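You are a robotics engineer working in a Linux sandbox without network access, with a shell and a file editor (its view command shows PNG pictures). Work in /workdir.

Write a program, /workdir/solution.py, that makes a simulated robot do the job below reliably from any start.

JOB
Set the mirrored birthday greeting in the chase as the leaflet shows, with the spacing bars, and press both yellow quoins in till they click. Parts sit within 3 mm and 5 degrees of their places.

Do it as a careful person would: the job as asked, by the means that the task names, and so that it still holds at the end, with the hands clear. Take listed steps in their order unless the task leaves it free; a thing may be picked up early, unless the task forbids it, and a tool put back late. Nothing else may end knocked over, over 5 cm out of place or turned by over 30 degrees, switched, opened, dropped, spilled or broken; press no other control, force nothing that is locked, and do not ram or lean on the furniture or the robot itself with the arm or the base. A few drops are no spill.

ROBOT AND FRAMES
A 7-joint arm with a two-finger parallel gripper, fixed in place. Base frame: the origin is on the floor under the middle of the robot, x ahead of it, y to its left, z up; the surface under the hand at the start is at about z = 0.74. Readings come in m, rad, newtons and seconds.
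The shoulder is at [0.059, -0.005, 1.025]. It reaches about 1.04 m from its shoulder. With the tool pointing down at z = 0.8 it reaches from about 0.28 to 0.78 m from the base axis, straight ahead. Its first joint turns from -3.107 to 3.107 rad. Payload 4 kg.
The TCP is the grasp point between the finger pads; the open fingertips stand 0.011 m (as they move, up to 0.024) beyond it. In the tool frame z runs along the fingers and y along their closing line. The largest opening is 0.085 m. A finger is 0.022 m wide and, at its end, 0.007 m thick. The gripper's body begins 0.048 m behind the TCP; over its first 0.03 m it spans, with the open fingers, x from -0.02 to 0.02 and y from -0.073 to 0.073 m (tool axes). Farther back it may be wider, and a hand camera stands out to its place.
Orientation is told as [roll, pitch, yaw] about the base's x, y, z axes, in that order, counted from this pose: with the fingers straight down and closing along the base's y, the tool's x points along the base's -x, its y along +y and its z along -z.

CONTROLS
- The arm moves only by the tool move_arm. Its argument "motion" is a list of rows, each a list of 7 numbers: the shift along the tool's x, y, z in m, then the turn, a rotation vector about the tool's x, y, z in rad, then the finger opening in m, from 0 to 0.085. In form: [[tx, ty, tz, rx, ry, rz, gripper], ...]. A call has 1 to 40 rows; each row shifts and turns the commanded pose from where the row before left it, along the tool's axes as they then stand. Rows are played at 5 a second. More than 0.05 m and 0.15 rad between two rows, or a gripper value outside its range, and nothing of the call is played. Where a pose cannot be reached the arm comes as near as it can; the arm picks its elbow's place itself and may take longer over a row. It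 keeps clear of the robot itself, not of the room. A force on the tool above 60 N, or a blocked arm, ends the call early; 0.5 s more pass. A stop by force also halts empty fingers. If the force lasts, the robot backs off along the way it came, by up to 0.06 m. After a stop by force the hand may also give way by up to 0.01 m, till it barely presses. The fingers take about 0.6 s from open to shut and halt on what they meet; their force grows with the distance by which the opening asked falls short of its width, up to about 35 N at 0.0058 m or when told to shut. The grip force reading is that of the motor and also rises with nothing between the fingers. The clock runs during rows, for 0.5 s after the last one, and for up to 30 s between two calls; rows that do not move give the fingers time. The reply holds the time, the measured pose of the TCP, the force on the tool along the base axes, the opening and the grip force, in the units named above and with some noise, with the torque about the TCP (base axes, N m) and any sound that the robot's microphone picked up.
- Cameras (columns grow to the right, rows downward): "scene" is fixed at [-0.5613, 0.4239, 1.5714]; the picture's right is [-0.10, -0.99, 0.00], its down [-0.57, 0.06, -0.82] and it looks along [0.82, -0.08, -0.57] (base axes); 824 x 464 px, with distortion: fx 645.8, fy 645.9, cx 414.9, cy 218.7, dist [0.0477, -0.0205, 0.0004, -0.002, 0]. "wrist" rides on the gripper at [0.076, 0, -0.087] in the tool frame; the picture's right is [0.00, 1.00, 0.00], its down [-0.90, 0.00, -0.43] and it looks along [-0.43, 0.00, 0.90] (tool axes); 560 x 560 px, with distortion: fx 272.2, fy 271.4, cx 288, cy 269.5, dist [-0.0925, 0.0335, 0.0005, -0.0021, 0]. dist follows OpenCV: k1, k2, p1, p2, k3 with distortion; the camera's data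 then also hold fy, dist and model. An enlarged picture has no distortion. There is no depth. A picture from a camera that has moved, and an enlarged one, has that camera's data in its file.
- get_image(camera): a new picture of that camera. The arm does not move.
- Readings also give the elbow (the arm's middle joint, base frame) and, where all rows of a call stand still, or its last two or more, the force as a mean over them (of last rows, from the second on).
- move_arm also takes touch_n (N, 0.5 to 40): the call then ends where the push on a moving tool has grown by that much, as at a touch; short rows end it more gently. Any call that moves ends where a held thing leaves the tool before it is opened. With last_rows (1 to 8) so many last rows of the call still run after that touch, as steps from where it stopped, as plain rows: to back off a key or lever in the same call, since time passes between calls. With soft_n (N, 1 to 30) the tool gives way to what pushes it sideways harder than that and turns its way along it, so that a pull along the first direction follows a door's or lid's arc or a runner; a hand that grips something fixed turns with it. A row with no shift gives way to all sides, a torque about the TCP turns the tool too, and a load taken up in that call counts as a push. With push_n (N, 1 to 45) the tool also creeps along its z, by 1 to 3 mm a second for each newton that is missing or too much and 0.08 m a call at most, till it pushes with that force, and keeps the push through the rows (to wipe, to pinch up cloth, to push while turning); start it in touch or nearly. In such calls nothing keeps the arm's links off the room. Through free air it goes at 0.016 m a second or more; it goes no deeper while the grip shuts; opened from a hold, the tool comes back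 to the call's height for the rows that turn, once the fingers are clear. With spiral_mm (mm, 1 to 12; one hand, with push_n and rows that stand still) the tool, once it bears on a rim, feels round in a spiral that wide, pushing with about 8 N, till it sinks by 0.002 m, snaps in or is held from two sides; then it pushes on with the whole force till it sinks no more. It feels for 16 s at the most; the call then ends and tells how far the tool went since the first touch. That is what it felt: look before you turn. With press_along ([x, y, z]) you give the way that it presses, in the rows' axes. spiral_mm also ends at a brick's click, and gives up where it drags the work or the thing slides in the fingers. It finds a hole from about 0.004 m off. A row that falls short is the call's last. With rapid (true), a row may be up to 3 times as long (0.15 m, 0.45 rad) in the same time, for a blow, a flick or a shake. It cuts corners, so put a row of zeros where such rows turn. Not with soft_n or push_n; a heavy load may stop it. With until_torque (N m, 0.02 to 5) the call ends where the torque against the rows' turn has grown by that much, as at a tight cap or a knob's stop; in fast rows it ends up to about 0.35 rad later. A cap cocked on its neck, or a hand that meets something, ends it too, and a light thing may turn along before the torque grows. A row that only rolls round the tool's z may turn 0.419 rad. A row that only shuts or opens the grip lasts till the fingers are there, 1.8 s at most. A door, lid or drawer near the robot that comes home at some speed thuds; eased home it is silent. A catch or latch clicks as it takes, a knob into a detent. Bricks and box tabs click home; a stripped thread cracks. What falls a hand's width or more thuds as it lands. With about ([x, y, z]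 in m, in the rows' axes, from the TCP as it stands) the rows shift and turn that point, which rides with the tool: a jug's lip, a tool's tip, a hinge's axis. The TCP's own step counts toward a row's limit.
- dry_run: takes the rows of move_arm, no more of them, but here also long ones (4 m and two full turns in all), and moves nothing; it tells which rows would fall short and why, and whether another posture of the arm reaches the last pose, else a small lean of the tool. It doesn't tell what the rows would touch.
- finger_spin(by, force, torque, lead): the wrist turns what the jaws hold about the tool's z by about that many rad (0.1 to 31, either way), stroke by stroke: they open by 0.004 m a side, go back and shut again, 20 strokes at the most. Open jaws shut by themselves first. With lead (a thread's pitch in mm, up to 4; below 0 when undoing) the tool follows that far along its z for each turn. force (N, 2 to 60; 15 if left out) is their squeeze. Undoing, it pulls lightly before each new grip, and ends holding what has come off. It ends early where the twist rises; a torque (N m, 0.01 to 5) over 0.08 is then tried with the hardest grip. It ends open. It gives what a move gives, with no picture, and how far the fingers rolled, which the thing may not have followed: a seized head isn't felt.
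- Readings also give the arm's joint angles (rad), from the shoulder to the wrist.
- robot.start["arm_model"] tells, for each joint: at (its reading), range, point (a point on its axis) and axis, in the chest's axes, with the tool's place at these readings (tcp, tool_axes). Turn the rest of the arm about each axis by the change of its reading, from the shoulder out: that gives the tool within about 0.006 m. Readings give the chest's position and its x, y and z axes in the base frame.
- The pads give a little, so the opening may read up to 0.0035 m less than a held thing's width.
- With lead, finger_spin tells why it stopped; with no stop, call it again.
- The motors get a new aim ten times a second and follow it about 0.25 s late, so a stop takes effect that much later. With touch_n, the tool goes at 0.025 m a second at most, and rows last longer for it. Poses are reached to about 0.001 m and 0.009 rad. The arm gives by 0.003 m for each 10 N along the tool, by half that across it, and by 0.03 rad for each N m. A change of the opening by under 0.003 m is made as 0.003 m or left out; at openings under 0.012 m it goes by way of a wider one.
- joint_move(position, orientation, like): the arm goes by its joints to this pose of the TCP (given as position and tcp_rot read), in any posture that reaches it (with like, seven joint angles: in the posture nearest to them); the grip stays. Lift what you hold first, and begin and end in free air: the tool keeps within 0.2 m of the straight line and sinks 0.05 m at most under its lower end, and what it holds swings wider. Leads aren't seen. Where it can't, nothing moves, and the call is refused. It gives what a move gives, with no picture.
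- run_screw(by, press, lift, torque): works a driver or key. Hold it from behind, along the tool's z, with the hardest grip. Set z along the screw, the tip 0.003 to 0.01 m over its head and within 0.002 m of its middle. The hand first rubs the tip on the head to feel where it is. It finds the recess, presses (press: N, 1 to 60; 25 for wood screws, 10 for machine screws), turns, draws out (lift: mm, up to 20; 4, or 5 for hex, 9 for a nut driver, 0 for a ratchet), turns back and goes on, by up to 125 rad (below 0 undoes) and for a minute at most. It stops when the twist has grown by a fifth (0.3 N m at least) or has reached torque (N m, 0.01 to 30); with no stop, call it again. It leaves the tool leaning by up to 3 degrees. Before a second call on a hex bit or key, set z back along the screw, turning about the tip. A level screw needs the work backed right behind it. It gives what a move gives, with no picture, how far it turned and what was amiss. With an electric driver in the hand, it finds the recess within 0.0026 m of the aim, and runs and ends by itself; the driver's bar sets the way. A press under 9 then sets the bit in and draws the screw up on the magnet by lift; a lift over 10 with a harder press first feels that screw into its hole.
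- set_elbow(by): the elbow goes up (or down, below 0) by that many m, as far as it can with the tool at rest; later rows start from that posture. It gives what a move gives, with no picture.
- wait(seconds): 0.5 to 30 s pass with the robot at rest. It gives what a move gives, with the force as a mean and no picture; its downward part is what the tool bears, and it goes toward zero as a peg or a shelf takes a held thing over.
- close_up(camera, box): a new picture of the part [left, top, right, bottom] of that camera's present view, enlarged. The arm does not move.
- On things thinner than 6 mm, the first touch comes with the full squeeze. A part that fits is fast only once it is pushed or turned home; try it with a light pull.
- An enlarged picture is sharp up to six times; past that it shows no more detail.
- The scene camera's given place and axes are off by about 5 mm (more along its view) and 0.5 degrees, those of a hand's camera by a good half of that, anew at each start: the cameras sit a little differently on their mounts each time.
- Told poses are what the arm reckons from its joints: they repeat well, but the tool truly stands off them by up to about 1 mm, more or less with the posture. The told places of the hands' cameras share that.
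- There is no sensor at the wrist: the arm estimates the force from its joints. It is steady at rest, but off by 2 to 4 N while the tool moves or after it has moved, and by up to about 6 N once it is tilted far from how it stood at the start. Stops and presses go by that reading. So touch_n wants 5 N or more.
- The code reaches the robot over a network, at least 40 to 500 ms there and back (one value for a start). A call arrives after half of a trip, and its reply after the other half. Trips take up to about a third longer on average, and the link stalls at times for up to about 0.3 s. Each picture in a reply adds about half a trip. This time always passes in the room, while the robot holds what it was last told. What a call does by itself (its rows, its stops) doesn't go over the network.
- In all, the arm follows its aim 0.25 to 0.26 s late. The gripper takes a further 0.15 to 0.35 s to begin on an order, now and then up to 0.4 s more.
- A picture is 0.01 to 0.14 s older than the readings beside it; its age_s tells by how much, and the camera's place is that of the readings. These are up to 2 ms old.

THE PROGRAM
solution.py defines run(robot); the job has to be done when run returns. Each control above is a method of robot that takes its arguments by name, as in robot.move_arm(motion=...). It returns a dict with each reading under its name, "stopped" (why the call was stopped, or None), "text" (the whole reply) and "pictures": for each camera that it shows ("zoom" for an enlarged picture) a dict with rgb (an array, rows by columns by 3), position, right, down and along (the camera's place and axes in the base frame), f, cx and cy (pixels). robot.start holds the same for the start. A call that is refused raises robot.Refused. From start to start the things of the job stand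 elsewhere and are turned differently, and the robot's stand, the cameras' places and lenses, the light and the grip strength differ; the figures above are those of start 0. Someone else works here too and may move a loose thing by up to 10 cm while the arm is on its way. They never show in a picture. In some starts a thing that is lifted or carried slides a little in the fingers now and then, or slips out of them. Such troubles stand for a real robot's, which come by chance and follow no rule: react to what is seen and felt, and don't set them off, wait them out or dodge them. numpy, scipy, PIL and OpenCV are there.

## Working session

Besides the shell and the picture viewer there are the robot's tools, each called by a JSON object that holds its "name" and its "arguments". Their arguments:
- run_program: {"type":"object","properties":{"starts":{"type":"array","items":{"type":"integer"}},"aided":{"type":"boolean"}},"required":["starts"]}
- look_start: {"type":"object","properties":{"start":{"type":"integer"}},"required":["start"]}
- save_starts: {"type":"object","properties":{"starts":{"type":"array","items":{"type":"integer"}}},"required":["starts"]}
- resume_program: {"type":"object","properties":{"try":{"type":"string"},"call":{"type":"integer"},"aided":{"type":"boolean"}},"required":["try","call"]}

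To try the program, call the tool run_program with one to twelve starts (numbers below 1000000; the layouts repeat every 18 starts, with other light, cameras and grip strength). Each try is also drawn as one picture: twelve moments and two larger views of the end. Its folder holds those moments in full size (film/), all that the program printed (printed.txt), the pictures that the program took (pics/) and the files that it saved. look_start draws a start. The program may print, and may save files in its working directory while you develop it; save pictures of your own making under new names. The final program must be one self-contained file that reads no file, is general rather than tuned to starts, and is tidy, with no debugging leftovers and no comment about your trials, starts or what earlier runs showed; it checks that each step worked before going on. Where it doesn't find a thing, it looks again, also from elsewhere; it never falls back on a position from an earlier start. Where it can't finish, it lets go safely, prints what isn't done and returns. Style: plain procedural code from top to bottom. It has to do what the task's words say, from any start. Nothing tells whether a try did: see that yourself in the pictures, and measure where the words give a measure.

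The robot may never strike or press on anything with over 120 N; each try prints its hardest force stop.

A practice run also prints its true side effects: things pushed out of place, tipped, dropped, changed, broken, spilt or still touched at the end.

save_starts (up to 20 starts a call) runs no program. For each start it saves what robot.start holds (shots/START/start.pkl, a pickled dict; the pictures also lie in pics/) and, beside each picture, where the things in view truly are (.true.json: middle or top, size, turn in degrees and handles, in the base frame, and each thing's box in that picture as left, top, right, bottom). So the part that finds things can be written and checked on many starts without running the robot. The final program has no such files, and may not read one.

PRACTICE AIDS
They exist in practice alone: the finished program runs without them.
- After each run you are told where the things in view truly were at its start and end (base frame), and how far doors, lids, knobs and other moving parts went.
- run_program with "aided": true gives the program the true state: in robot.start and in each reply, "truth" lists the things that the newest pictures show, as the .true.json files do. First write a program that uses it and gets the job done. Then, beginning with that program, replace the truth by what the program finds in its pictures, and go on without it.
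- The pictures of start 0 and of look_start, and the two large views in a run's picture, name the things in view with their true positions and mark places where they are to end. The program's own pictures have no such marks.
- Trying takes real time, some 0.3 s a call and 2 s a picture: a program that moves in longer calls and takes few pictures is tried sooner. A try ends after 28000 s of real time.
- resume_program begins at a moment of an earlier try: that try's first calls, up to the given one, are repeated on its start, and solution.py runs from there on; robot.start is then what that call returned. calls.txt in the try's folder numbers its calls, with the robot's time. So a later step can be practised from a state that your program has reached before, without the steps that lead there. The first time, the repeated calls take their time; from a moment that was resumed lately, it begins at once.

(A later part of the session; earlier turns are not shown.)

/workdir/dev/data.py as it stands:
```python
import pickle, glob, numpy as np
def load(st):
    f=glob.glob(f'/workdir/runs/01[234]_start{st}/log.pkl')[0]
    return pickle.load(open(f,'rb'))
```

```bash
cd /workdir/dev; cat p4_arm.py; cat p5_look.py; cat dbg.py; cat j_collect.py; cat off.py
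```

```text
# ---------------------------------------------------------------- moving the arm

SHOULDER = np.array([0.06, 0.0, 1.025])
UPPER_ARM, FOREARM, HAND = 0.4208, 0.3143, 0.3095
CLEAR = 0.05  # the hand and its load travel this far over the table


def call(control, **arguments):
    reply = S["reply"] = getattr(S["robot"], control)(**arguments)
    S["tool"] = tool_pose(reply)
    return reply


def tool_pose(reply):
    return Rotation.from_euler("xyz", reply["tcp_rot"]).as_matrix() @ DOWN, np.array(reply["position"], float)


def tool_axes(heading, lean=(0, 0, 0)):
    return turn(lean) @ about_z(heading) @ DOWN


def heading_of(R):
    q = Rotation.from_matrix(R @ DOWN).as_quat()
    return wrap(2 * np.arctan2(q[2], q[3]))


def lean_of(R):
    return turn_vector(R @ DOWN @ about_z(-heading_of(R)))


def outward(point):
    return unit((point - SHOULDER) * [1, 1, 0])


def bearing(point):
    return np.arctan2(*outward(point)[1::-1])


def wrist_turn(pose, slack=0.0):
    """The angle of the last joint at a pose of the tool, with the elbow up; None if the pose is out of reach."""
    wrist = pose[1] - HAND * pose[0][:, 2] - SHOULDER
    distance, toward = norm(wrist), unit(wrist)
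    if distance > 0.727 - slack or norm(wrist[:2]) < 0.22 + slack or distance < 0.3 + slack:
        return None
    along = (UPPER_ARM ** 2 - FOREARM ** 2 + distance ** 2) / (2 * distance)
    forearm = unit(wrist - along * toward - np.sqrt(UPPER_ARM ** 2 - along ** 2) * unit(UP - toward[2] * toward))
    hinge = np.cross(forearm, pose[0][:, 2])
    if not -0.33 + 5 * slack < forearm @ pose[0][:, 2] < 0.96 - 2 * slack or hinge @ np.cross(UP, toward) < 0:
        return None
    return np.arctan2(hinge @ pose[0][:, 0], -hinge @ pose[0][:, 1])


def awkwardness(pose):
    """A cost that grows as the last joint nears its stop; None if the pose is out of reach."""
    angle = wrist_turn(pose, 0.008)
    return None if angle is None else 0.03 * abs(angle) + 0.4 * ramp(abs(angle), 2.6, 3.1)


def line(start, end, step=0.033, laps=0):
    """Poses at most a row apart, after the start and up to the end; laps adds full turns about the vertical."""
    heading, leans = heading_of(start[0]), (lean_of(start[0]), lean_of(end[0]))
    swing = wrap(heading_of(end[0]) - heading) + 2 * np.pi * laps
    count = np.ceil(max(1, norm(end[1] - start[1]) / step, (abs(swing) + norm(leans[1] - leans[0])) / 0.14))
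    return [(tool_axes(heading + t * swing, leans[0] + t * (leans[1] - leans[0])), start[1] + t * (end[1] - start[1]))
            for t in np.arange(1, count + 1) / count]


def play(poses, rest=0, **options):
    """Runs the tool through poses.  False if it was stopped or fell short."""
    poses = list(poses) + [poses[-1]] * rest
    for first in range(0, len(poses), 40):
        batch = poses[first:first + 40]
        rows = [[*map(float, (q - p) @ R), *map(float, turn_vector(R.T @ Q)), float(S["opening"])]
                for (R, p), (Q, q) in zip([poses[first - 1] if first else S["tool"]] + batch, batch)]
        if call("move_arm", motion=rows, **options)["stopped"] or not is_at(batch[-1], 0.01, 0.05):
            return False
    return True


def is_at(pose, distance, angle):
    return norm(S["tool"][1] - pose[1]) < distance and norm(turn_vector(S["tool"][0].T @ pose[0])) < angle


def move(pose, step=0.033, **options):
    return play(line(S["tool"], pose, step), **options)


def trim(pose):
    """Works off the small error that is left after a move through free air."""
    for _ in range(3):
        if is_at(pose, 0.2 * MM, 0.0025) or not move(pose):
            break
    return is_at(pose, 1.5 * MM, 0.02)


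def set_fingers(opening):
    S["opening"] = np.clip(opening, 0, OPEN)
    play([S["tool"]], rest=2)
    return S["reply"]["width"]


def moving_boxes(pose):
    held = S["held"]
    if held:
        return hand_boxes(pose, held["width"]) + [body(held["kind"], joined(pose, held["pose"]))]
    return hand_boxes(pose, S["opening"])


def lifted(pose):
    """The pose, raised till the hand and its load pass over everything that lies on the table."""
    lowest = min(centre[2] - abs(R[2]) @ half for R, centre, half in moving_boxes(pose))
    return shifted(pose, max(0.0, S["table"] + CLEAR - lowest) * UP)


def is_passable(pose, slack=0.0):
    return wrist_turn(pose, slack) is not None and (
        not S["tall"] or gaps(moving_boxes(pose), S["tall"]).min() > 4 * MM + slack)


def best_line(start, end, last_joint):
    """The line between two poses that keeps the last joint best within its range, and that joint's final angle."""
    options = []
    for laps in (0, -1, 1):
        poses = line(start, end, laps=laps)
        angles = [wrist_turn(pose) for pose in poses]
        track = np.unwrap([last_joint] + [angle for angle in angles if angle is not None])
        options.append((max(abs(track[-1]) - 3.05, 0) + 0.05 * abs(track[-1] - track[0]), poses, track[-1]))
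    return min(options, key=lambda option: option[0])[1:]


def route(goal):
    """Poses that lead up from the tool, across to the goal past the leaflet, and down to it; None if there are none."""
    start, end = lifted(S["tool"]), lifted(goal)
    for pull in (0.0, 0.06, 0.14, 0.24):
        corners = [shifted(pose, -pull * outward(pose[1]) * ramp(norm((pose[1] - SHOULDER)[:2]), 0.25, 0.5))
                   for pose in (start, end)]
        if pull == 0.24:
            corners = [(tool_axes(heading_of(R)), SHOULDER + 0.45 * outward(p) + 0.05 * UP) for R, p in (start, end)]
        across, last_joint = [start], S["reply"]["joint angles"][6]
        for corner in corners * bool(pull) + [end]:
            poses, last_joint = best_line(across[-1], corner, last_joint)
            across += [lifted(pose) for pose in poses]
        if all(is_passable(pose) for pose in across[1:-1]):
            return line(S["tool"], start, 0.015) + across + line(end, goal, 0.02)
    return None


def travel(goal, rest=0):
    poses = route(goal)
    if poses is None or not play(poses, rest):
        return False
    if abs(S["reply"]["joint angles"][2]) > 0.2:
        call("set_elbow", by=0.3)
    return True


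# ---------------------------------------------------------------- looking round

def snap(points):
    """An enlarged picture from the hand's camera that frames the points."""
    lens = S["lens"]
    local = (np.array(points) - S["tool"][1]) @ S["tool"][0] - CAMERA_AT
    matrix = np.array([[lens["f"], 0, lens["cx"]], [0, lens["f"], lens["cy"]], [0, 0, 1]])
    pixels = cv2.projectPoints(local @ CAMERA_AXES, np.zeros(3), np.zeros(3), matrix, lens.get("dist"))[0][:, 0]
    size = min(lens["rgb"].shape[:2])
    pixels = np.clip(pixels, 0, size)
    half = max(size / 12, np.ptp(pixels, axis=0).max() / 2)
    middle = np.clip((pixels.min(0) + pixels.max(0)) / 2, half, size - half)
    reply = S["robot"].close_up(camera="wrist", box=[int(round(edge)) for edge in (*middle - half, *middle + half)])
    return view_of(reply["pictures"]["zoom"], finger_boxes(S["tool"], S["reply"]["width"]))


def viewpoint(target, distance, heading, side, ahead=0.12, lean=0.0):
    """A pose of the tool whose camera has the target in view, from one side; it leans as far as reach asks for."""
    axis = np.cross(outward(target), UP)
    for more in sorted(np.arange(-0.5, 0.85, 0.1), key=abs):
        for flip in (1, -1):
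            R = tool_axes(heading + np.pi * (flip < 0), (lean + more) * axis)
            pose = R, target - R @ (distance * np.array([-ahead, flip * side, 1]) + CAMERA_AT)
            if is_passable(pose, 0.01) and lifted(pose)[1][2] < pose[1][2] + 0.01:
                return lifted(pose)
    return None


def look(target, span, distance, stations):
    """Pictures of a square round the target, one from each station: the heading and offsets of a viewpoint."""
    views, S["opening"] = [], OPEN
    for station in stations:
        pose = viewpoint(target, distance, *station)
        if pose and travel(pose, rest=2):
            views.append(snap([target + sign * axis * span / 2 for axis in pose[0].T[:2] for sign in (-1, 1)]))
    return views


def pair(heading, side):
    return [(heading, -side), (heading, side)]


def overview():
    """Finds the mats, the leaflet and, roughly, the chase in a sweep of wide pictures."""
    views = []
    for reach in (0.62, 0.5):
        for angle in np.linspace(-1.0, 1.45, 8)[::1 - 2 * bool(views)]:
            target = SHOULDER * X + reach * about_z(angle)[0] * [1, -1, 0] + S["table"] * UP
            views += look(target, 1.2, 0.48, [(angle + np.pi, 0.0, 0.0, 0.4)])
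        S["white"] = np.median([table_tint(view) for view in views], axis=0)
        leaflet, S["mats"] = find_leaflet(views), find_mats(views, 0.4 * X + 0.1 * Y, 1.9)
        S["tall"] = [leaflet] if leaflet else []
        if leaflet and len(S["mats"]) == 2:
            return views
    return views if S["mats"] else []


def find_chase(views, middle, span):
    found = candidates(["chase"], views, middle, span, True, [S["table"]], [])
    if not found or found[0]["match"] < 0.2:
        return False
    R, centre = found[0]["pose"]
    S["chase"] = about_z(np.arctan2(R[1, 0], R[0, 0])), centre * [1, 1, 0] + (S["table"] + SHAPES["chase"]["half"][2]) * UP
    return True


def gauge():
    """Sets the camera's mounting right by the empty chase, and takes the height of the table by touch."""
    middle, base = S["chase"][1], bearing(S["chase"][1])
    views = look(middle, 0.28, 0.27, pair(base - 1.2, 0.4) + [(base + np.pi, 0.0, 0.12, 0.5)] + pair(base + 1.2, 0.4))
    if len(views) < 3:
        return False
    S["chase"] = calibrate(S["chase"], views, (10, 8, 6, 5, 4, 3, 2, 1.4, 1, 1), stiffness([0.02] * 3 + [1e-4, 1e-4, 1]))
    if match("chase", S["chase"], views) < 0.5:
        return False
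    heading = work_heading()
    for spin in (np.pi, 0):
        views += look(S["chase"][1], 0.26, 0.17, pair(heading + spin, 0.3))
    S["opening"] = 0.03
    floor = S["chase"][1] + (FLOOR - SHAPES["chase"]["half"][2]) * UP
    touching = tool_axes(heading), floor + fingertip(S["opening"]) * UP
    if not travel(shifted(touching, 0.012 * UP)):
        return False
    resting = call("wait", seconds=0.5)["ft_force"][2]
    if move(shifted(touching, -0.012 * UP), MM, touch_n=6):
        return False
    pressing = call("wait", seconds=0.5)["ft_force"][2]
    S["table"] = S["tool"][1][2] - fingertip(S["reply"]["width"]) - FLOOR + 0 * (pressing - resting)
    move(shifted(touching, 0.02 * UP))
    centre = S["chase"][1] * [1, 1, 0] + (S["table"] + SHAPES["chase"]["half"][2]) * UP
    S["chase"] = calibrate((S["chase"][0], centre), views, (3, 2, 1.4, 1, 1, 0.7, 0.7), LYING)
    S["mats"] = [(R, centre * [1, 1, 0] + (S["table"] + MAT / 2) * UP, half) for R, centre, half in S["mats"]]
    return match("chase", S["chase"], views) > 0.5


def work_heading():
    """The heading of the tool along the rows that suits the arm and keeps the camera off the leaflet."""
    R, centre = S["chase"]
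    options = []
    for heading in np.arctan2(R[1, 0], R[0, 0]) + np.array([0, np.pi]):
        poses = [(tool_axes(heading), centre + R @ [*corner, 0.025]) for corner in oblong(-0.09, 0.09, -0.05, 0.05)]
        costs = [awkwardness(pose) if is_passable(pose, 0.008) else 2 for pose in poses]
        options.append((sum(costs), heading))
    return min(options)[1]


import pickle, time
np.set_printoptions(suppress=True, precision=2, linewidth=200)
LOG = []
_view_of, _call = view_of, call
def view_of(picture, hand=()):
    view = _view_of(picture, hand)
    view["id"] = len(LOG)
    LOG.append(dict({k: v for k, v in picture.items() if k != 'rgb'}, rgb=cv2.imencode('.png', picture['rgb'])[1], hand=list(hand), tool=S['tool'], width=S['reply']['width'], j=S['reply']['joint angles'], tag=S.get('tag')))
    return view
TRACE = open('trace.txt', 'w')
NCALL = [0]
def trace(*a):
    print(*a, file=TRACE, flush=True)
def call(control, **arguments):
    r = _call(control, **arguments)
    trace('   ', control, len(arguments.get('motion', [])), {k: v for k, v in arguments.items() if k != 'motion'}, 't', r['time_s'], 'p', S['tool'][1] * 1e3, 'F', r['ft_force'], 'w', r['width'], 'j3', r['joint angles'][2], 'j7', r['joint angles'][6], r['stopped'] or '', r.get('heard') or '')
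    return r
def dump(extra=None):
    pickle.dump(dict(views=LOG, S={k: v for k, v in S.items() if k not in ('robot', 'reply', 'lens')}, extra=extra), open('log.pkl', 'wb'))
def run(robot):
    S.update(robot=robot, reply=robot.start, tool=tool_pose(robot.start), opening=OPEN, held=None, tall=[], table=0.74,
             mount=(LEVEL, np.zeros(3)), lens=robot.start["pictures"]["wrist"])
    T = robot.start.get('truth'); ex = dict(truth=T)
    try:
        first = SHOULDER + 0.42 * about_z(-1.0)[:, 0] + 0.1 * UP
        call("joint_move", position=list(map(float, first)), orientation=[0.0, 0.0, np.pi - 1.0], like=[-1.0, 0.2, 0, 1.5, 0, 1.4, 0])
        S['tag'] = 'M'
        views = overview()
        ok = find_chase(views, np.mean([m[1] for m in S['mats']], axis=0), 0.55)
        print('mats', len(S['mats']), 'leaflet', len(S['tall']), 'chase', ok, (S['chase'][1] - T[0]['centre']) * 1e3)
        S['tag'] = 'C'
        ok = gauge()
        print('gauge', ok, (S['chase'][1] - T[0]['centre']) * 1e3, S['mount'][1] * 1e3, turn_vector(S['mount'][0]) * 1e3, S['table'])
        places = []
        for k, mat in enumerate(S['mats']):
            S['tag'] = 'AB'[k]
            b = bearing(mat[1])
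            views = look(mat[1], 0.54, 0.48, pair(b - np.pi / 2, 0.3) + pair(b + np.pi, 0.3)[::-1])
            C = []
            for upright in (True, False):
                C += candidates(KIT, views, mat[1], 0.54, upright, [S['table'], S['table'] + MAT], chase_boxes(S['chase']))
            mine = []
            for c in sorted(C, key=lambda c: -c['match']):
                if c['match'] > 0.4 and gaps([body(c['kind'], c['pose'])], chase_boxes(S['chase']) + S['tall'] + [body(t['kind'], t['pose']) for t in places + mine]).min() > -0.003:
                    mine.append(c)
            for c in mine:
                S['tag'] = 'P%d' % len(places); places.append(c)
                span = 0.14 if c['kind'] in TYPE or c['kind'] == 'quoin' else 0.25
                h = b + np.pi + np.random.uniform(-1.2, 1.2)
                look(c['pose'][1], span, 0.19 if span < 0.2 else 0.26, pair(h, 0.42))
                if c['kind'] in TYPE and c['pose'][0][2, 2] < 0.95:
                    S['tag'] += 'x'
                    look(c['pose'][1], span, 0.17, pair(h + np.pi / 2, 0.7))
        ex['places'] = places
        print(len(places), 'places')
    finally:
        dump(ex)
import sys,time,json,glob,pickle,os
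sys.path.insert(0,'/workdir/dev')
from data import load
for f in sorted(glob.glob('/workdir/dev/p[0-9]_*.py')): exec(compile(open(f).read(),f,'exec'))
np.set_printoptions(suppress=True,precision=2,linewidth=170)
def views_of(st):
    L=load(st); S['mount']=(LEVEL,np.zeros(3)); V={}
    for t,p,r,_ in L[1:]:
        pose=(Rotation.from_euler('xyz',r['tcp_rot']).as_matrix()@DOWN,np.array(r['position']))
        V.setdefault(t,[]).append(view_of(p,finger_boxes(pose,r['width'])))
    S['white']=table_tint(V['A'][0]); S['table']=0.74
    return V,L[0][3]
def open_run(name):
    global RUN
    RUN=pickle.load(open(glob.glob(f'/workdir/runs/{name}*/log.pkl')[0],'rb')); S.update(RUN['S']); return RUN
def V_(i):
    p=RUN['views'][i]; v=view_of(dict(p,rgb=cv2.imdecode(p['rgb'],1)),p['hand']); v['tool']=p['tool']; return v
def tagged(*tags): return [V_(i) for i,p in enumerate(RUN['views']) if p['tag'] in tags]
def draw(view,things,scale=1.0,text=True,boxes=()):
    im=cv2.resize(np.uint8(view['image'][...,::-1]),None,fx=scale,fy=scale,interpolation=cv2.INTER_CUBIC if scale>=1 else cv2.INTER_AREA)
    for t in things:
        kind,pose,*q=(t['kind'],t['pose'],t['match']) if isinstance(t,dict) else t
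        P,_,s=outline(SHAPES[kind],pose,view,list(boxes))
        for u,k in zip((project(view,P)+.5)*scale-.5,s): cv2.circle(im,(int(u[0]*16),int(u[1]*16)),11,[(255,0,255),(255,255,0),(0,255,0)][k],-1,cv2.LINE_AA,4)
        u=project(view,pose[1])*scale
        if text and len(P): cv2.putText(im,kind[:3]+(' %.2f'%q[0] if q else ''),(int(u[0])-20,int(u[1])-22),0,.45,(0,0,255),1,cv2.LINE_AA)
    return im
def sheet(ims,cols,name='/workdir/v/a.png'):
    ims=list(ims)
    while len(ims)%cols: ims.append(ims[0]*0)
    cv2.imwrite(name,np.vstack([np.hstack(ims[i:i+cols]) for i in range(0,len(ims),cols)]))
def truth_kind(t):
    n=t['name'].split()
    return '*' if n[0]=='star' else n[1].upper() if n[0]=='letter' else 'chase' if n[1]=='chase' else 'quoin' if n[1]=='quoin' else n[0]+' bar'
```

```bash
cd /workdir/dev; cat t3.py t7.py data.py; ls old; ls /workdir /workdir/runs /workdir/v; cat /workdir/runs/015_start28/printed.txt | head -40
```

```text
exec(open('/workdir/dev/off.py').read())
cal=pickle.load(open('cal.pkl','rb'))
from collections import Counter
for st in map(int,sys.argv[1:]):
    V,T=views_of(st); S['mount'],chase,mats=cal[st]
    for vs in V.values():
        for v in vs: v['pose']=joined(v['told'],S['mount'])
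    S['tall']=[find_leaflet(V['M'])]
    mats=sorted(mats,key=lambda m:-m[1][1]); t0=time.time()
    mats=[find_mats(V[t],m[1],.45)[0] for m,t in zip(mats,'AB')]
    fx=chase_boxes(chase)+mats; C=[]
    for m,tag in zip(mats,'AB'): C+=search(KIT,V[tag],m[1],.56,[.74,.749],fx,[])
    things=without_clashes(C,fx+S['tall'])
    err=[]
    for t in T[1:]:
        k=truth_kind(t); x=min(things,key=lambda x:norm(x['pose'][1]-t['centre'])); R,c=x['pose']; d=(body(x['kind'],x['pose'])[1]-t['centre'])*1e3
        tilt=np.degrees(np.arccos(np.clip(R[2,2],-1,1))); dy=np.degrees(wrap(np.arctan2(R[1,0],R[0,0])-np.radians(t['yaw'])))
        if k!=x['kind'] or norm(d)>3.5 or k in TYPE and (abs(tilt-t['tilt'])>5 or (abs(dy)>5 and t['tilt']<50 and k!='I')): err.append(f"{k}>{x['kind']} d{norm(d):.0f} t{tilt:.0f}/{t['tilt']} y{dy:.0f} m{x['merit']:.2f}")
    got=Counter(t['kind'] for t in things)
    print(st,'%.0fs'%(time.time()-t0),np.round(np.sort([m[2][:2] for m in mats]).ravel()*2e3),'miss',list((Counter(KIT)-got).elements()),'extra',list((got-Counter(KIT)).elements()),'low',' '.join(t['kind'][:3]+'%.2f'%t['merit'] for t in things[::-1][:4]),'|',err,
      'bars',[(t['kind'][:3],int(norm((t['pose'][1]-SHOULDER)[:2])*1e3),round(max(t['pose'][0][2]@w[:,2] for w in SHAPES[t['kind']]['same']),2).item()) for t in things if t['kind'] not in TYPE and (norm((t['pose'][1]-SHOULDER)[:2])>.71 or max(t['pose'][0][2]@w[:,2] for w in SHAPES[t['kind']]['same'])<.98)],flush=True)
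    pickle.dump(dict(things=things,mats=mats,chase=chase,tall=S['tall']),open(f'/workdir/dev/old/things{st}.pkl','wb'))
exec(open('/workdir/dev/off.py').read())
open_run('015'); P=RUN['extra']['places']; ims=[]
S['mats']=[find_mats(tagged(t),m[1],.45)[0] for t,m in zip('AB',S['mats'])]; print([m[2]*2e3 for m in S['mats']])
for i,c in enumerate(P):
    vs=tagged(f'P{i}',f'P{i}x'); t0=time.time()
    F=without_clashes(search(KIT if 'bar' in c['kind'] else KIT[:15]+['quoin'],vs,c['pose'][1],.12 if 'bar' not in c['kind'] else .25,[.74,.749],chase_boxes(S['chase'])+S['mats'],[]),S['mats'])
    print(i,c['kind'],'%.1fs'%(time.time()-t0),[(t['kind'],round(float(t['merit']),2),round(float(misfit(t['kind'],t['pose'],vs)),2),round(float(t['pose'][0][2,2]),2),round(float(norm(t['pose'][1]-c['pose'][1]))*1e3)) for t in F])
import pickle, glob, numpy as np
def load(st):
    f=glob.glob(f'/workdir/runs/01[234]_start{st}/log.pkl')[0]
    return pickle.load(open(f,'rb'))
base.py
col.py
gl.pkl
gl.py
gl2.py
he3.npy
he3b.npy
he_15.npy
he_3.npy
he_7.npy
m1.py
m2.py
m3.py
meas.py
ortho0.py
p1_motion.py
sc.py
t1.py
t_base.py
t_collect.py
t_exp1.py
t_exp2.py
t_survey.py
things18.pkl
things19.pkl
things20.pkl
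things21.pkl
things22.pkl
things23.pkl
things24.pkl
things25.pkl
things26.pkl
things27.pkl
things28.pkl
things29.pkl
things30.pkl
things31.pkl
things32.pkl
things33.pkl
things34.pkl
things35.pkl
/workdir:
__pycache__
dev
pics
runs
shots
solution.py
start0
v

/workdir/runs:
002_start1
003_start3
004_start3
005_start3
006_start3
007_start15
007_start3
007_start7
008_start3
009_start3
010_start3
011_start3
012_start18
012_start19
013_start20
013_start21
013_start22
013_start23
013_start24
013_start25
013_start26
013_start27
014_start28
014_start29
014_start30
014_start31
014_start32
014_start33
014_start34
014_start35
015_start28

/workdir/v:
a.png
b.png
brown.png
grey.png
l0.png
l1.png
l2.png
o0.png
o1.png
plan.png
quoin.png
quoin2.png
red.png
sc0.png
sc1.png
sc2.png
mats 2 leaflet 1 chase True [ 1.64 -4.02  0.  ]
gauge True [ 0.23 -1.19  0.16] [-2.73  0.65  4.98] [ 0.95 -1.47 -0.62] 0.7401652884029539
21 places
```

View /workdir/start0/pics/000_scene.png

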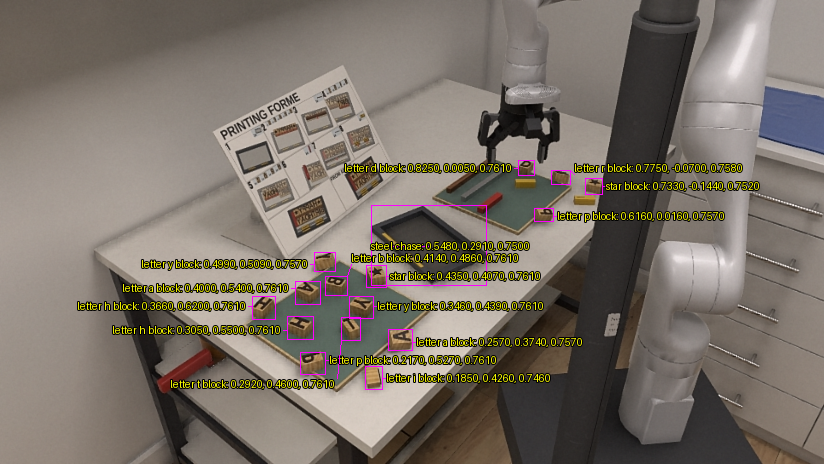

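View /workdir/v/l0.png

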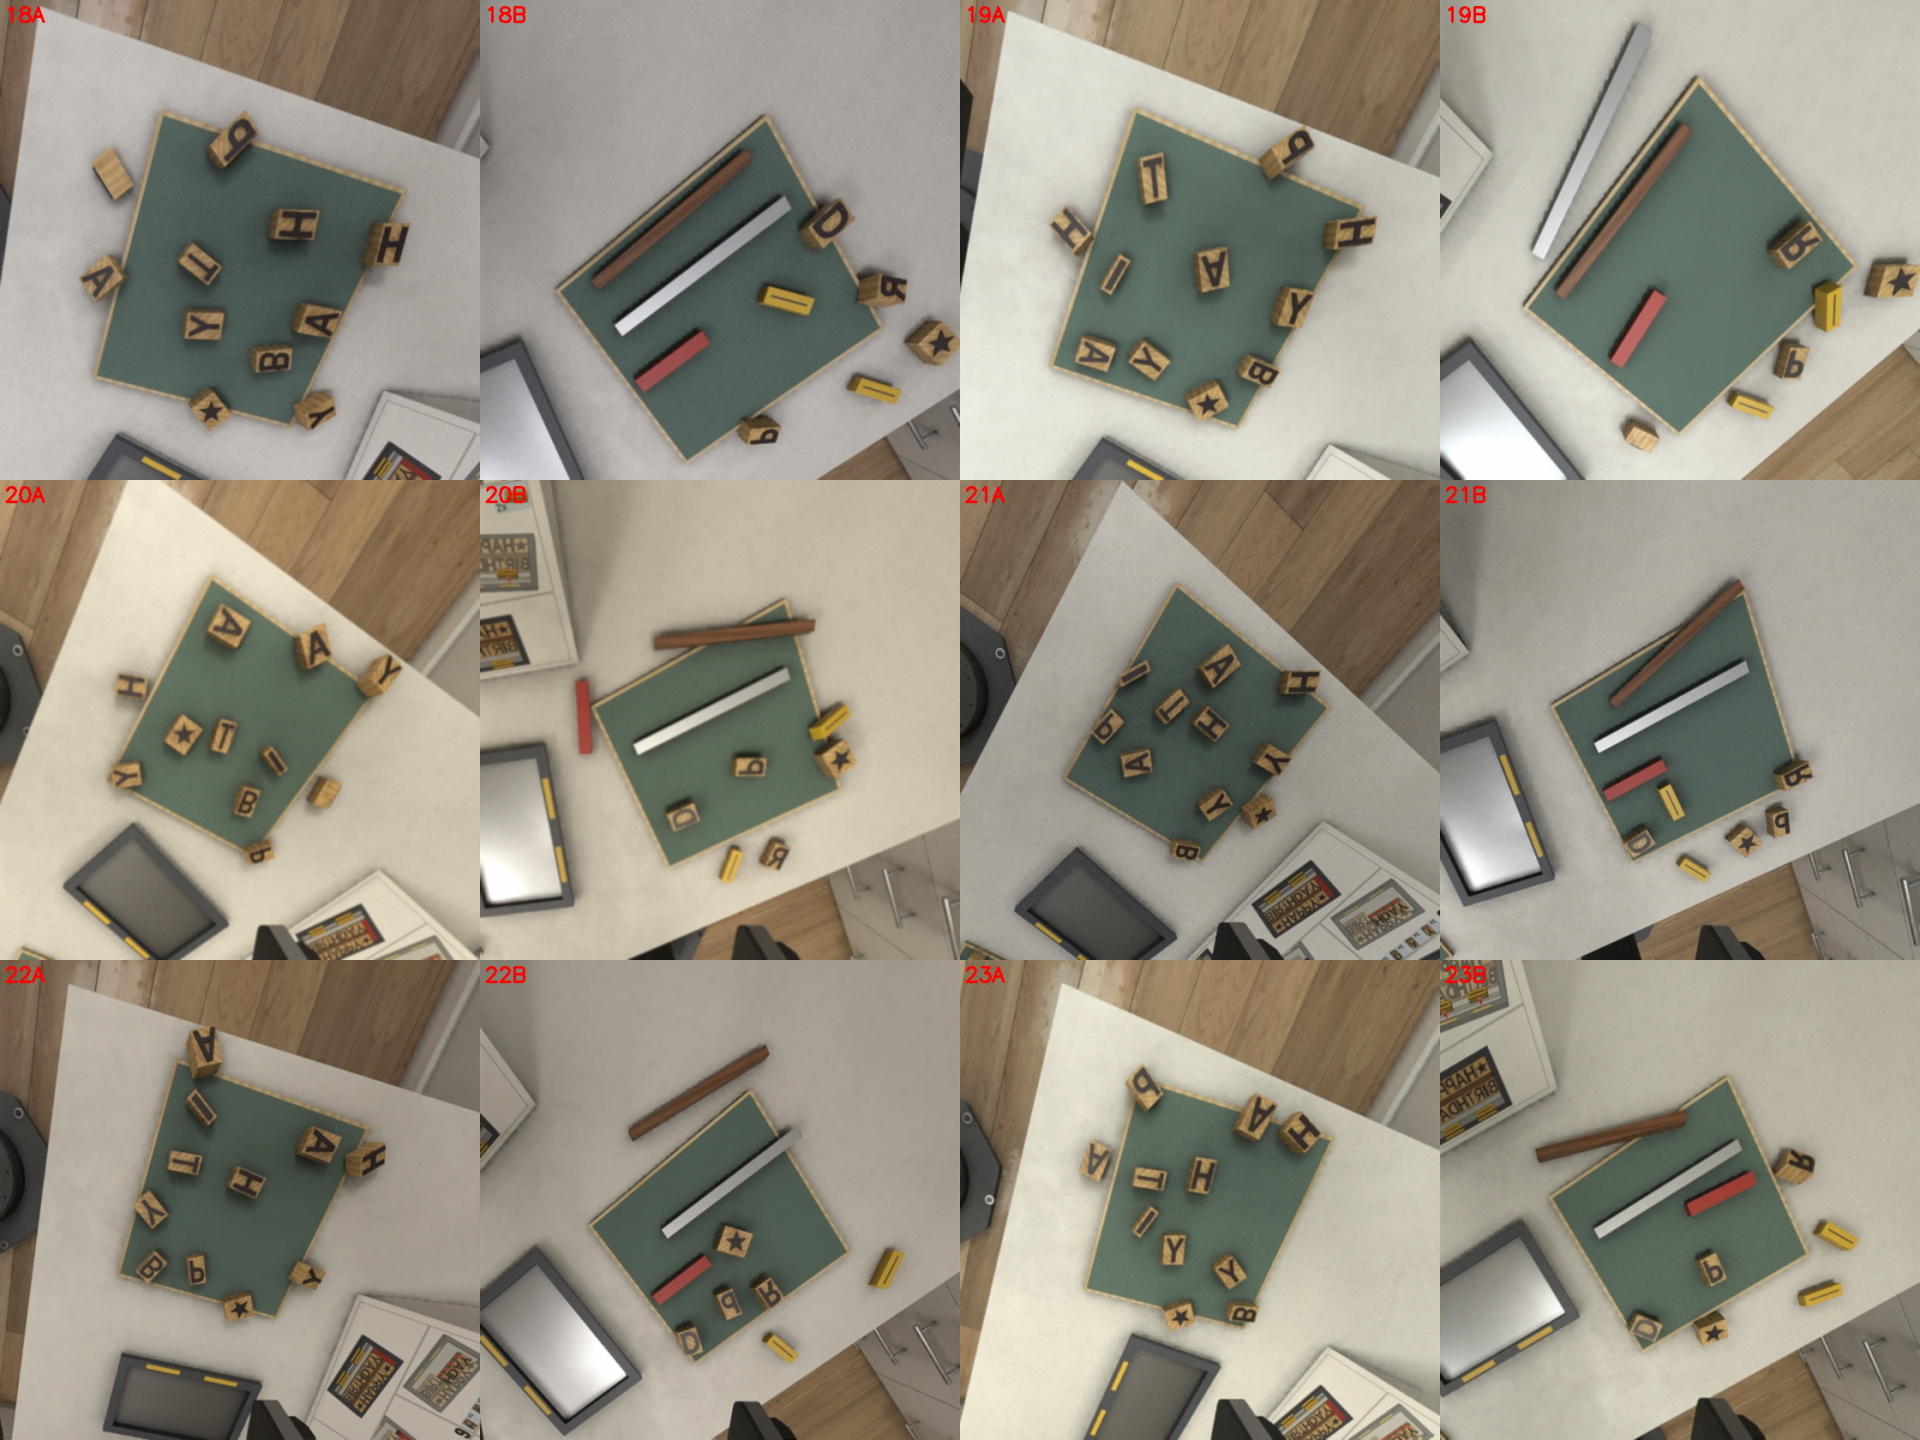

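```bash
cd /workdir; ls runs/011_start3 runs/010_start3 runs/009_start3 runs/002_start1/pics | head -80; cat dev/old/t_exp2.py; cat runs/011_start3/printed.txt | head -60
```

```text
runs/002_start1/pics:
000_scene.json
000_scene.png
000_wrist.json
000_wrist.png

runs/009_start3:
calls.txt
film
film.png
pics
printed.txt
solution.py

runs/010_start3:
calls.txt
film
film.png
printed.txt
solution.py

runs/011_start3:
calls.txt
film
film.png
pics
printed.txt
solution.py
def run(robot):
    begin(robot)
    C=np.array([.4245,.381,.76]); cy=np.radians(34.4); Q=about_z(cy)
    W=lambda x,y,z: C+Q@np.array([x,y,z])
    Rp=about_z(cy-np.pi/2)@DOWN
    move(W(.046,-.022,.05),Rp,0.0,rest=2); move(W(.046,-.022,-.006+tip(0)),Rp,rest=2)
    move(W(.046,-.033,-.006+tip(0)),Rp,step=.002,touch_n=5); show('side'); print((S['p']-C)@Q)
    move(W(.046,-.024,-.006+tip(0)),Rp); move(W(.046,-.03,.06),Rp,rest=3); snap_at('a',W(.046,-.0492,0),70)
    move(W(.046,-.0492,.04),Rp)
    move(W(.046,-.0492,-.01+tip(0)),Rp,step=.003,touch_n=6); show('press0')
    for n in (12,20,28,36,45):
        r=note(robot.move_arm(motion=[[0,0,0,0,0,0,0]]*8,push_n=n)); show('push %d'%n)
    S['aim']=(S['p'],S['R'])
    move(S['p']+[0,0,.06],S['R'],OPEN,rest=3); snap_at('d',S['p']-[0,0,.085],70)
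side 66.3 p [479.8 381.8 778.4] F [-2.0, 1.7, 1.7] w 0.0 None [] []
[ 0.04608075 -0.03058258  0.0184    ]
press0 73.0 p [489.8 366.3 787.2] F [-0.5, -0.4, 1.3] w 0.0 stopped in row 7: the force on the tool changed by as much as was asked; the commanded pose now lies on the row's line, as far along as the tool got [('stopped in row 7', "the force on the tool changed by as much as was asked; the commanded pose now lies on the row's line, as far along as the tool got")] []
push 12 75.4 p [489.3 367.4 786.7] F [-4.7, -0.2, 11.6] w 0.0 None [('heard', 'snap')] []
push 20 77.8 p [489.4 367.5 786.6] F [-7.1, -3.4, 20.3] w 0.0 None [] []
push 28 80.2 p [489.5 367.5 786.6] F [-8.0, -4.8, 27.9] w 0.0 None [] []
push 36 82.6 p [489.5 367.5 786.6] F [-10.4, -6.9, 36.2] w 0.0 None [] []
push 45 85.0 p [489.5 367.4 786.5] F [-12.9, -9.1, 44.5] w 0.0 None [] []
```

```bash
cd /workdir; for d in runs/00[3-8]*; do echo $d; ls $d/pics 2>/dev/null | grep png | tr '\n' ' '; echo; done; ls -la --time-style=full-iso runs/013_start2*/log.pkl runs/013_start2*/solution.py; cat runs/008_start3/printed.txt | head -50; cat dev/old/t_exp1.py
```

```text
runs/003_start3
000_scene.png 000_wrist.png 001_zoom.png 002_zoom.png 003_zoom.png 004_zoom.png 005_zoom.png 006_zoom.png 007_zoom.png 008_zoom.png 009_zoom.png 
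runs/004_start3
000_scene.png 000_wrist.png 003_wrist.png 004_zoom.png 005_zoom.png 006_zoom.png 008_zoom.png 009_zoom.png 010_zoom.png 
runs/005_start3
000_scene.png 000_wrist.png 003_wrist.png 004_zoom.png 005_zoom.png 007_zoom.png 012_zoom.png 013_zoom.png 014_zoom.png 015_zoom.png 016_zoom.png 020_zoom.png 021_zoom.png 022_zoom.png 023_zoom.png 024_zoom.png 028_zoom.png 029_zoom.png 030_zoom.png 031_zoom.png 032_zoom.png 036_zoom.png 037_zoom.png 038_zoom.png 039_zoom.png 040_zoom.png 044_zoom.png 048_zoom.png 051_zoom.png 055_zoom.png 059_zoom.png 063_zoom.png 066_zoom.png 070_zoom.png 074_zoom.png 078_zoom.png 082_zoom.png 086_zoom.png 090_zoom.png 094_zoom.png 097_zoom.png 
runs/006_start3
000_scene.png 000_wrist.png 054_zoom.png 061_zoom.png 068_zoom.png 075_zoom.png 082_zoom.png 087_zoom.png 091_zoom.png 095_zoom.png 099_zoom.png 103_zoom.png 107_zoom.png 110_zoom.png 114_zoom.png 118_zoom.png 121_zoom.png 125_zoom.png 128_zoom.png 
runs/007_start15
000_scene.png 000_wrist.png 004_zoom.png 007_zoom.png 009_zoom.png 012_zoom.png 014_zoom.png 017_zoom.png 019_zoom.png 022_zoom.png 024_zoom.png 027_zoom.png 029_zoom.png 032_zoom.png 034_zoom.png 037_zoom.png 039_zoom.png 042_zoom.png 044_zoom.png 047_zoom.png 049_zoom.png 052_zoom.png 054_zoom.png 057_zoom.png 059_zoom.png 062_zoom.png 
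runs/007_start3
000_scene.png 000_wrist.png 004_zoom.png 006_zoom.png 009_zoom.png 011_zoom.png 014_zoom.png 016_zoom.png 019_zoom.png 021_zoom.png 024_zoom.png 026_zoom.png 029_zoom.png 031_zoom.png 034_zoom.png 036_zoom.png 039_zoom.png 041_zoom.png 044_zoom.png 046_zoom.png 049_zoom.png 051_zoom.png 054_zoom.png 056_zoom.png 059_zoom.png 061_zoom.png 
runs/007_start7
000_scene.png 000_wrist.png 004_zoom.png 006_zoom.png 009_zoom.png 011_zoom.png 014_zoom.png 016_zoom.png 019_zoom.png 021_zoom.png 024_zoom.png 026_zoom.png 029_zoom.png 031_zoom.png 034_zoom.png 036_zoom.png 039_zoom.png 041_zoom.png 044_zoom.png 046_zoom.png 049_zoom.png 051_zoom.png 054_zoom.png 056_zoom.png 059_zoom.png 061_zoom.png 
runs/008_start3
000_scene.png 000_wrist.png 024_zoom.png 027_zoom.png 
-rw-r--r-- 1 agent agent 17197918 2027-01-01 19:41:23.906992700 +0000 runs/013_start20/log.pkl
-rw-r--r-- 1 agent agent     7861 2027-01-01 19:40:32.571968211 +0000 runs/013_start20/solution.py
-rw-r--r-- 1 agent agent 17197880 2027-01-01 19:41:16.194992418 +0000 runs/013_start21/log.pkl
-rw-r--r-- 1 agent agent     7861 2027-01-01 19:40:32.555390622 +0000 runs/013_start21/solution.py
-rw-r--r-- 1 agent agent 17197890 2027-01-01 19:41:25.510992759 +0000 runs/013_start22/log.pkl
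-rw-r--r-- 1 agent agent     7861 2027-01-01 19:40:43.724469517 +0000 runs/013_start22/solution.py
-rw-r--r-- 1 agent agent 17197971 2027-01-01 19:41:33.982993068 +0000 runs/013_start23/log.pkl
-rw-r--r-- 1 agent agent     7861 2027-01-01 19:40:43.543497127 +0000 runs/013_start23/solution.py
-rw-r--r-- 1 agent agent 16253183 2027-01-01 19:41:18.774992512 +0000 runs/013_start24/log.pkl
-rw-r--r-- 1 agent agent     7861 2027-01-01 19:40:32.365450604 +0000 runs/013_start24/solution.py
-rw-r--r-- 1 agent agent 16253340 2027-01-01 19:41:12.786992294 +0000 runs/013_start25/log.pkl
-rw-r--r-- 1 agent agent     7861 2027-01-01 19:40:31.682990791 +0000 runs/013_start25/solution.py
-rw-r--r-- 1 agent agent 17197903 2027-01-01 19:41:31.498992977 +0000 runs/013_start26/log.pkl
-rw-r--r-- 1 agent agent     7861 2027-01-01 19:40:41.687192638 +0000 runs/013_start26/solution.py
-rw-r--r-- 1 agent agent 17197942 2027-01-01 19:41:30.514992941 +0000 runs/013_start27/log.pkl
-rw-r--r-- 1 agent agent     7861 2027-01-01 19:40:43.166169480 +0000 runs/013_start27/solution.py
touch 11.9 p [424.8 379.8 770. ] F [0.2, -1.0, 3.7] w 0.0 stopped in row 17: the force on the tool changed by as much as was asked; the commanded pose now lies on the row's line, as far along as the tool got []
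tip z 0.7457832192447006
touch 18.4 p [388.1 433.4 783.7] F [-0.4, -0.5, 1.3] w 0.0 stopped in row 13: the force on the tool changed by as much as was asked; the commanded pose now lies on the row's line, as far along as the tool got []
tip z 0.7594832192447005
push 24.0 p [398.3 419.9 776.4] F [-0.1, -0.5, 0.0] w 0.0 stopped in row 5: the force on the tool changed by as much as was asked; the commanded pose now lies on the row's line, as far along as the tool got []
local [ 0.35924278 46.89905057 16.4       ]
push 27.7 p [398.  419.5 776.3] F [0.9, -1.0, 0.5] w 0.0 stopped in row 7: the force on the tool changed by as much as was asked; the commanded pose now lies on the row's line, as far along as the tool got []
local [-0.11427807 46.73849527 16.3       ]
push 31.3 p [394.7 426.7 778.2] F [3.6, -6.5, 4.8] w 0.0 None []
local [ 1.23060981 54.54370357 18.2       ]
[{'name': 'steel chase', 'centre': [0.423, 0.384, 0.75], 'size': [0.225, 0.143, 0.02], 'yaw': 34.0, 'tilt': 0, 'foot_top_z': [0.74, 0.76]}, {'name': 'star block', 'centre': [0.502, 0.018, 0.752], 'size': [0.03, 0.036, 0.023], 'yaw': -26.0, 'tilt': 0, 'foot_top_z': [0.74, 0.763]}, {'name': 'letter h block', 'centre': [0.158, 0.572, 0.761], 'size': [0.024, 0.036, 0.023], 'yaw': -48.0, 'tilt': 0, 'foot_top_z': [0.749, 0.772]}, {'name': 'letter a block', 'centre': [0.098, 0.585, 0.761], 'size': [0.027, 0.036, 0.023], 'yaw': 29.0, 'tilt': 0, 'foot_top_z': [0.749, 0.772]}, {'name': 'letter p block', 'centre': [0.136, 0.449, 0.761], 'size': [0.021, 0.036, 0.023], 'yaw': -145.0, 'tilt': 0, 'foot_top_z': [0.749, 0.772]}, {'name': 'letter p block', 'centre': [0.539, -0.015, 0.752], 'size': [0.021, 0.036, 0.023], 'yaw': -56.0, 'tilt': 0, 'foot_top_z': [0.74, 0.763]}, {'name': 'letter y block', 'centre': [0.261, 0.573, 0.761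], 'size': [0.026, 0.036, 0.023], 'yaw': 28.0, 'tilt': 0, 'foot_top_z': [0.749, 0.772]}, {'name': 'star block', 'centre': [0.286, 0.633, 0.757], 'size': [0.03, 0.036, 0.023], 'yaw': 19.0, 'tilt': 18, 'foot_top_z': [0.74, 0.775]}, {'name': 'letter b block', 'centre': [0.321, 0.528, 0.761], 'size': [0.022, 0.036, 0.023], 'yaw': 158.0, 'tilt': 0, 'foot_top_z': [0.749, 0.772]}, {'name': 'letter i block', 'centre': [0.086, 0.489, 0.761], 'size': [0.012, 0.036, 0.023], 'yaw': 15.0, 'tilt': 0, 'foot_top_z': [0.749, 0.772]}, {'name': 'letter r block', 'centre': [0.602, 0.002, 0.761], 'size': [0.023, 0.036, 0.023], 'yaw': 46.0, 'tilt': 0, 'foot_top_z': [0.749, 0.772]}, {'name': 'letter t block', 'centre': [0.129, 0.528, 0.761], 'size': [0.02, 0.036, 0.023], 'yaw': -148.0, 'tilt': 0, 'foot_top_z': [0.749, 0.772]}, {'name': 'letter h block', 'centre': [0.133, 0.677, 0.761], 'size': [0.024, 0.036, 0.023], 'yaw': -11.0, 'tilt': 0, 'foot_top_z': [0.749, 0.772]}, {'name': 'letter d block', 'centre': [0.461, 0.163, 0.761], 'size': [0.025, 0.036, 0.023], 'yaw': 51.0, 'tilt': 0, 'foot_top_z': [0.749, 0.772]}, {'name': 'letter a block', 'centre': [0.186, 0.477, 0.761], 'size': [0.027, 0.036, 0.023], 'yaw': -180.0, 'tilt': 0, 'foot_top_z': [0.749, 0.772]}, {'name': 'letter y block', 'centre': [0.217, 0.647, 0.761], 'size': [0.026, 0.036, 0.023], 'yaw': -39.0, 'tilt': 0, 'foot_top_z': [0.749, 0.772]}]
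{'name': 'steel chase', 'centre': [0.423, 0.384, 0.75], 'size': [0.225, 0.143, 0.02], 'yaw': 34.0, 'tilt': 0, 'foot_top_z': [0.74, 0.76]}
{'name': 'star block', 'centre': [0.502, 0.018, 0.752], 'size': [0.03, 0.036, 0.023], 'yaw': -26.0, 'tilt': 0, 'foot_top_z': [0.74, 0.763]}
{'name': 'letter h block', 'centre': [0.158, 0.572, 0.761], 'size': [0.024, 0.036, 0.023], 'yaw': -48.0, 'tilt': 0, 'foot_top_z': [0.749, 0.772]}
{'name': 'letter a block', 'centre': [0.098, 0.585, 0.761], 'size': [0.027, 0.036, 0.023], 'yaw': 29.0, 'tilt': 0, 'foot_top_z': [0.749, 0.772]}
{'name': 'letter p block', 'centre': [0.136, 0.449, 0.761], 'size': [0.021, 0.036, 0.023], 'yaw': -145.0, 'tilt': 0, 'foot_top_z': [0.749, 0.772]}
{'name': 'letter p block', 'centre': [0.539, -0.015, 0.752], 'size': [0.021, 0.036, 0.023], 'yaw': -56.0, 'tilt': 0, 'foot_top_z': [0.74, 0.763]}
{'name': 'letter y block', 'centre': [0.261, 0.573, 0.761], 'size': [0.026, 0.036, 0.023], 'yaw': 28.0, 'tilt': 0, 'foot_top_z': [0.749, 0.772]}
{'name': 'star block', 'centre': [0.286, 0.633, 0.757], 'size': [0.03, 0.036, 0.023], 'yaw': 19.0, 'tilt': 18, 'foot_top_z': [0.74, 0.775]}
{'name': 'letter b block', 'centre': [0.321, 0.528, 0.761], 'size': [0.022, 0.036, 0.023], 'yaw': 158.0, 'tilt': 0, 'foot_top_z': [0.749, 0.772]}
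{'name': 'letter i block', 'centre': [0.086, 0.489, 0.761], 'size': [0.012, 0.036, 0.023], 'yaw': 15.0, 'tilt': 0, 'foot_top_z': [0.749, 0.772]}
{'name': 'letter r block', 'centre': [0.602, 0.002, 0.761], 'size': [0.023, 0.036, 0.023], 'yaw': 46.0, 'tilt': 0, 'foot_top_z': [0.749, 0.772]}
{'name': 'letter t block', 'centre': [0.129, 0.528, 0.761], 'size': [0.02, 0.036, 0.023], 'yaw': -148.0, 'tilt': 0, 'foot_top_z': [0.749, 0.772]}
{'name': 'letter h block', 'centre': [0.133, 0.677, 0.761], 'size': [0.024, 0.036, 0.023], 'yaw': -11.0, 'tilt': 0, 'foot_top_z': [0.749, 0.772]}
{'name': 'letter d block', 'centre': [0.461, 0.163, 0.761], 'size': [0.025, 0.036, 0.023], 'yaw': 51.0, 'tilt': 0, 'foot_top_z': [0.749, 0.772]}
{'name': 'letter a block', 'centre': [0.186, 0.477, 0.761], 'size': [0.027, 0.036, 0.023], 'yaw': -180.0, 'tilt': 0, 'foot_top_z': [0.749, 0.772]}
{'name': 'letter y block', 'centre': [0.217, 0.647, 0.761], 'size': [0.026, 0.036, 0.023], 'yaw': -39.0, 'tilt': 0, 'foot_top_z': [0.749, 0.772]}
Traceback (most recent call last):
  File "solution.py", line 157, in run
    q=[t for t in T if 'quoin' in t['name']][0]
      ~~~~~~~~~~~~~~~~~~~~~~~~~~~~~~~~~~~~~~^^^
IndexError: list index out of range
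def run(robot):
    begin(robot)
    C=np.array([.4245,.381,.76]); cy=np.radians(34.4); Q=about_z(cy)
    az=np.arctan2(C[1],C[0]-.06)
    normalise([0.06+0.42*np.cos(az),0.42*np.sin(az),1.05])
    W=lambda x,y,z: C+Q@np.array([x,y,z])
    R=about_z(cy-np.pi)@DOWN
    robot.get_image(camera='wrist')
    cam_to([.56,.14,1.0],-1.57); r=robot.get_image(camera='wrist')
    for t in r['truth']:
        if 'block' not in t['name']: print(t)
    q=dict(foot_top_z=[.749,.7665]); c=np.array([.525,.141,0]); a=np.radians(46.9); long_x=True
    yaw=a+(np.pi/2 if long_x else 0); Rq=about_z(yaw)@DOWN
    top=q['foot_top_z'][1]
    move([*c[:2],top+.05],Rq,0.06); move([*c[:2],top-.005+tip(.048)],Rq,step=.01,rest=1); play([],0.044,rest=5); show('grip')
    move([*c[:2],top+.07],Rq)
    Rp=about_z(cy-np.pi/2)@DOWN
    h=q['foot_top_z'][1]-q['foot_top_z'][0]
    move(W(.046,-.0492,.07),Rp); move(W(.046,-.0492,h-.005+tip(.048)+.003),Rp,rest=2); (snap_at('held',W(.046,-.0492,0),80))
    for k in range(14):
        ok=move(S['aim'][0]-[0,0,.0015],Rp,rest=2); show('down'); print('  foot z',S['p'][2]-tip(.048)+.005-h)
        if not ok or abs(S['reply']['ft_force'][2])>10: break
    play([],0.06,rest=4); move(W(.046,-.0492,.06),Rp,rest=2); (snap_at('rel',W(.046,-.0492,0),80))
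    play([],0.0,rest=4)
    move(W(.046,-.0492,-.01+tip(0)),Rp,step=.003,touch_n=6); show('press0')
    for k in range(12):
        ok=move(S['aim'][0]-[0,0,.0015],Rp,rest=2); show('press'); print('  tip z',S['p'][2]-tip(0))
        if not ok or abs(S['reply']['ft_force'][2])>45: break
    print(S['reply']['text'])
    move(W(.046,-.0492,.08),Rp,OPEN,rest=4); (snap_at('done',W(.046,-.0492,0),80))
```

```bash
cd /workdir; python3 -c "
import cv2,numpy as np
ims=[cv2.imread(f'runs/004_start3/pics/{n}_zoom.png') for n in ('004','005','006','008','009','010')]
print([i.shape for i in ims])
ims=[cv2.resize(i,(640,640)) for i in ims]
cv2.imwrite('v/a.png',np.vstack([np.hstack(ims[:3]),np.hstack(ims[3:])]))"; free -m; nproc
```

```text
[(560, 560, 3), (560, 560, 3), (560, 560, 3), (560, 560, 3), (560, 560, 3), (560, 560, 3)]
               total        used        free      shared  buff/cache   available
Mem:            3984         324        3645          13         235        3660
Swap:              0           0           0
2
```

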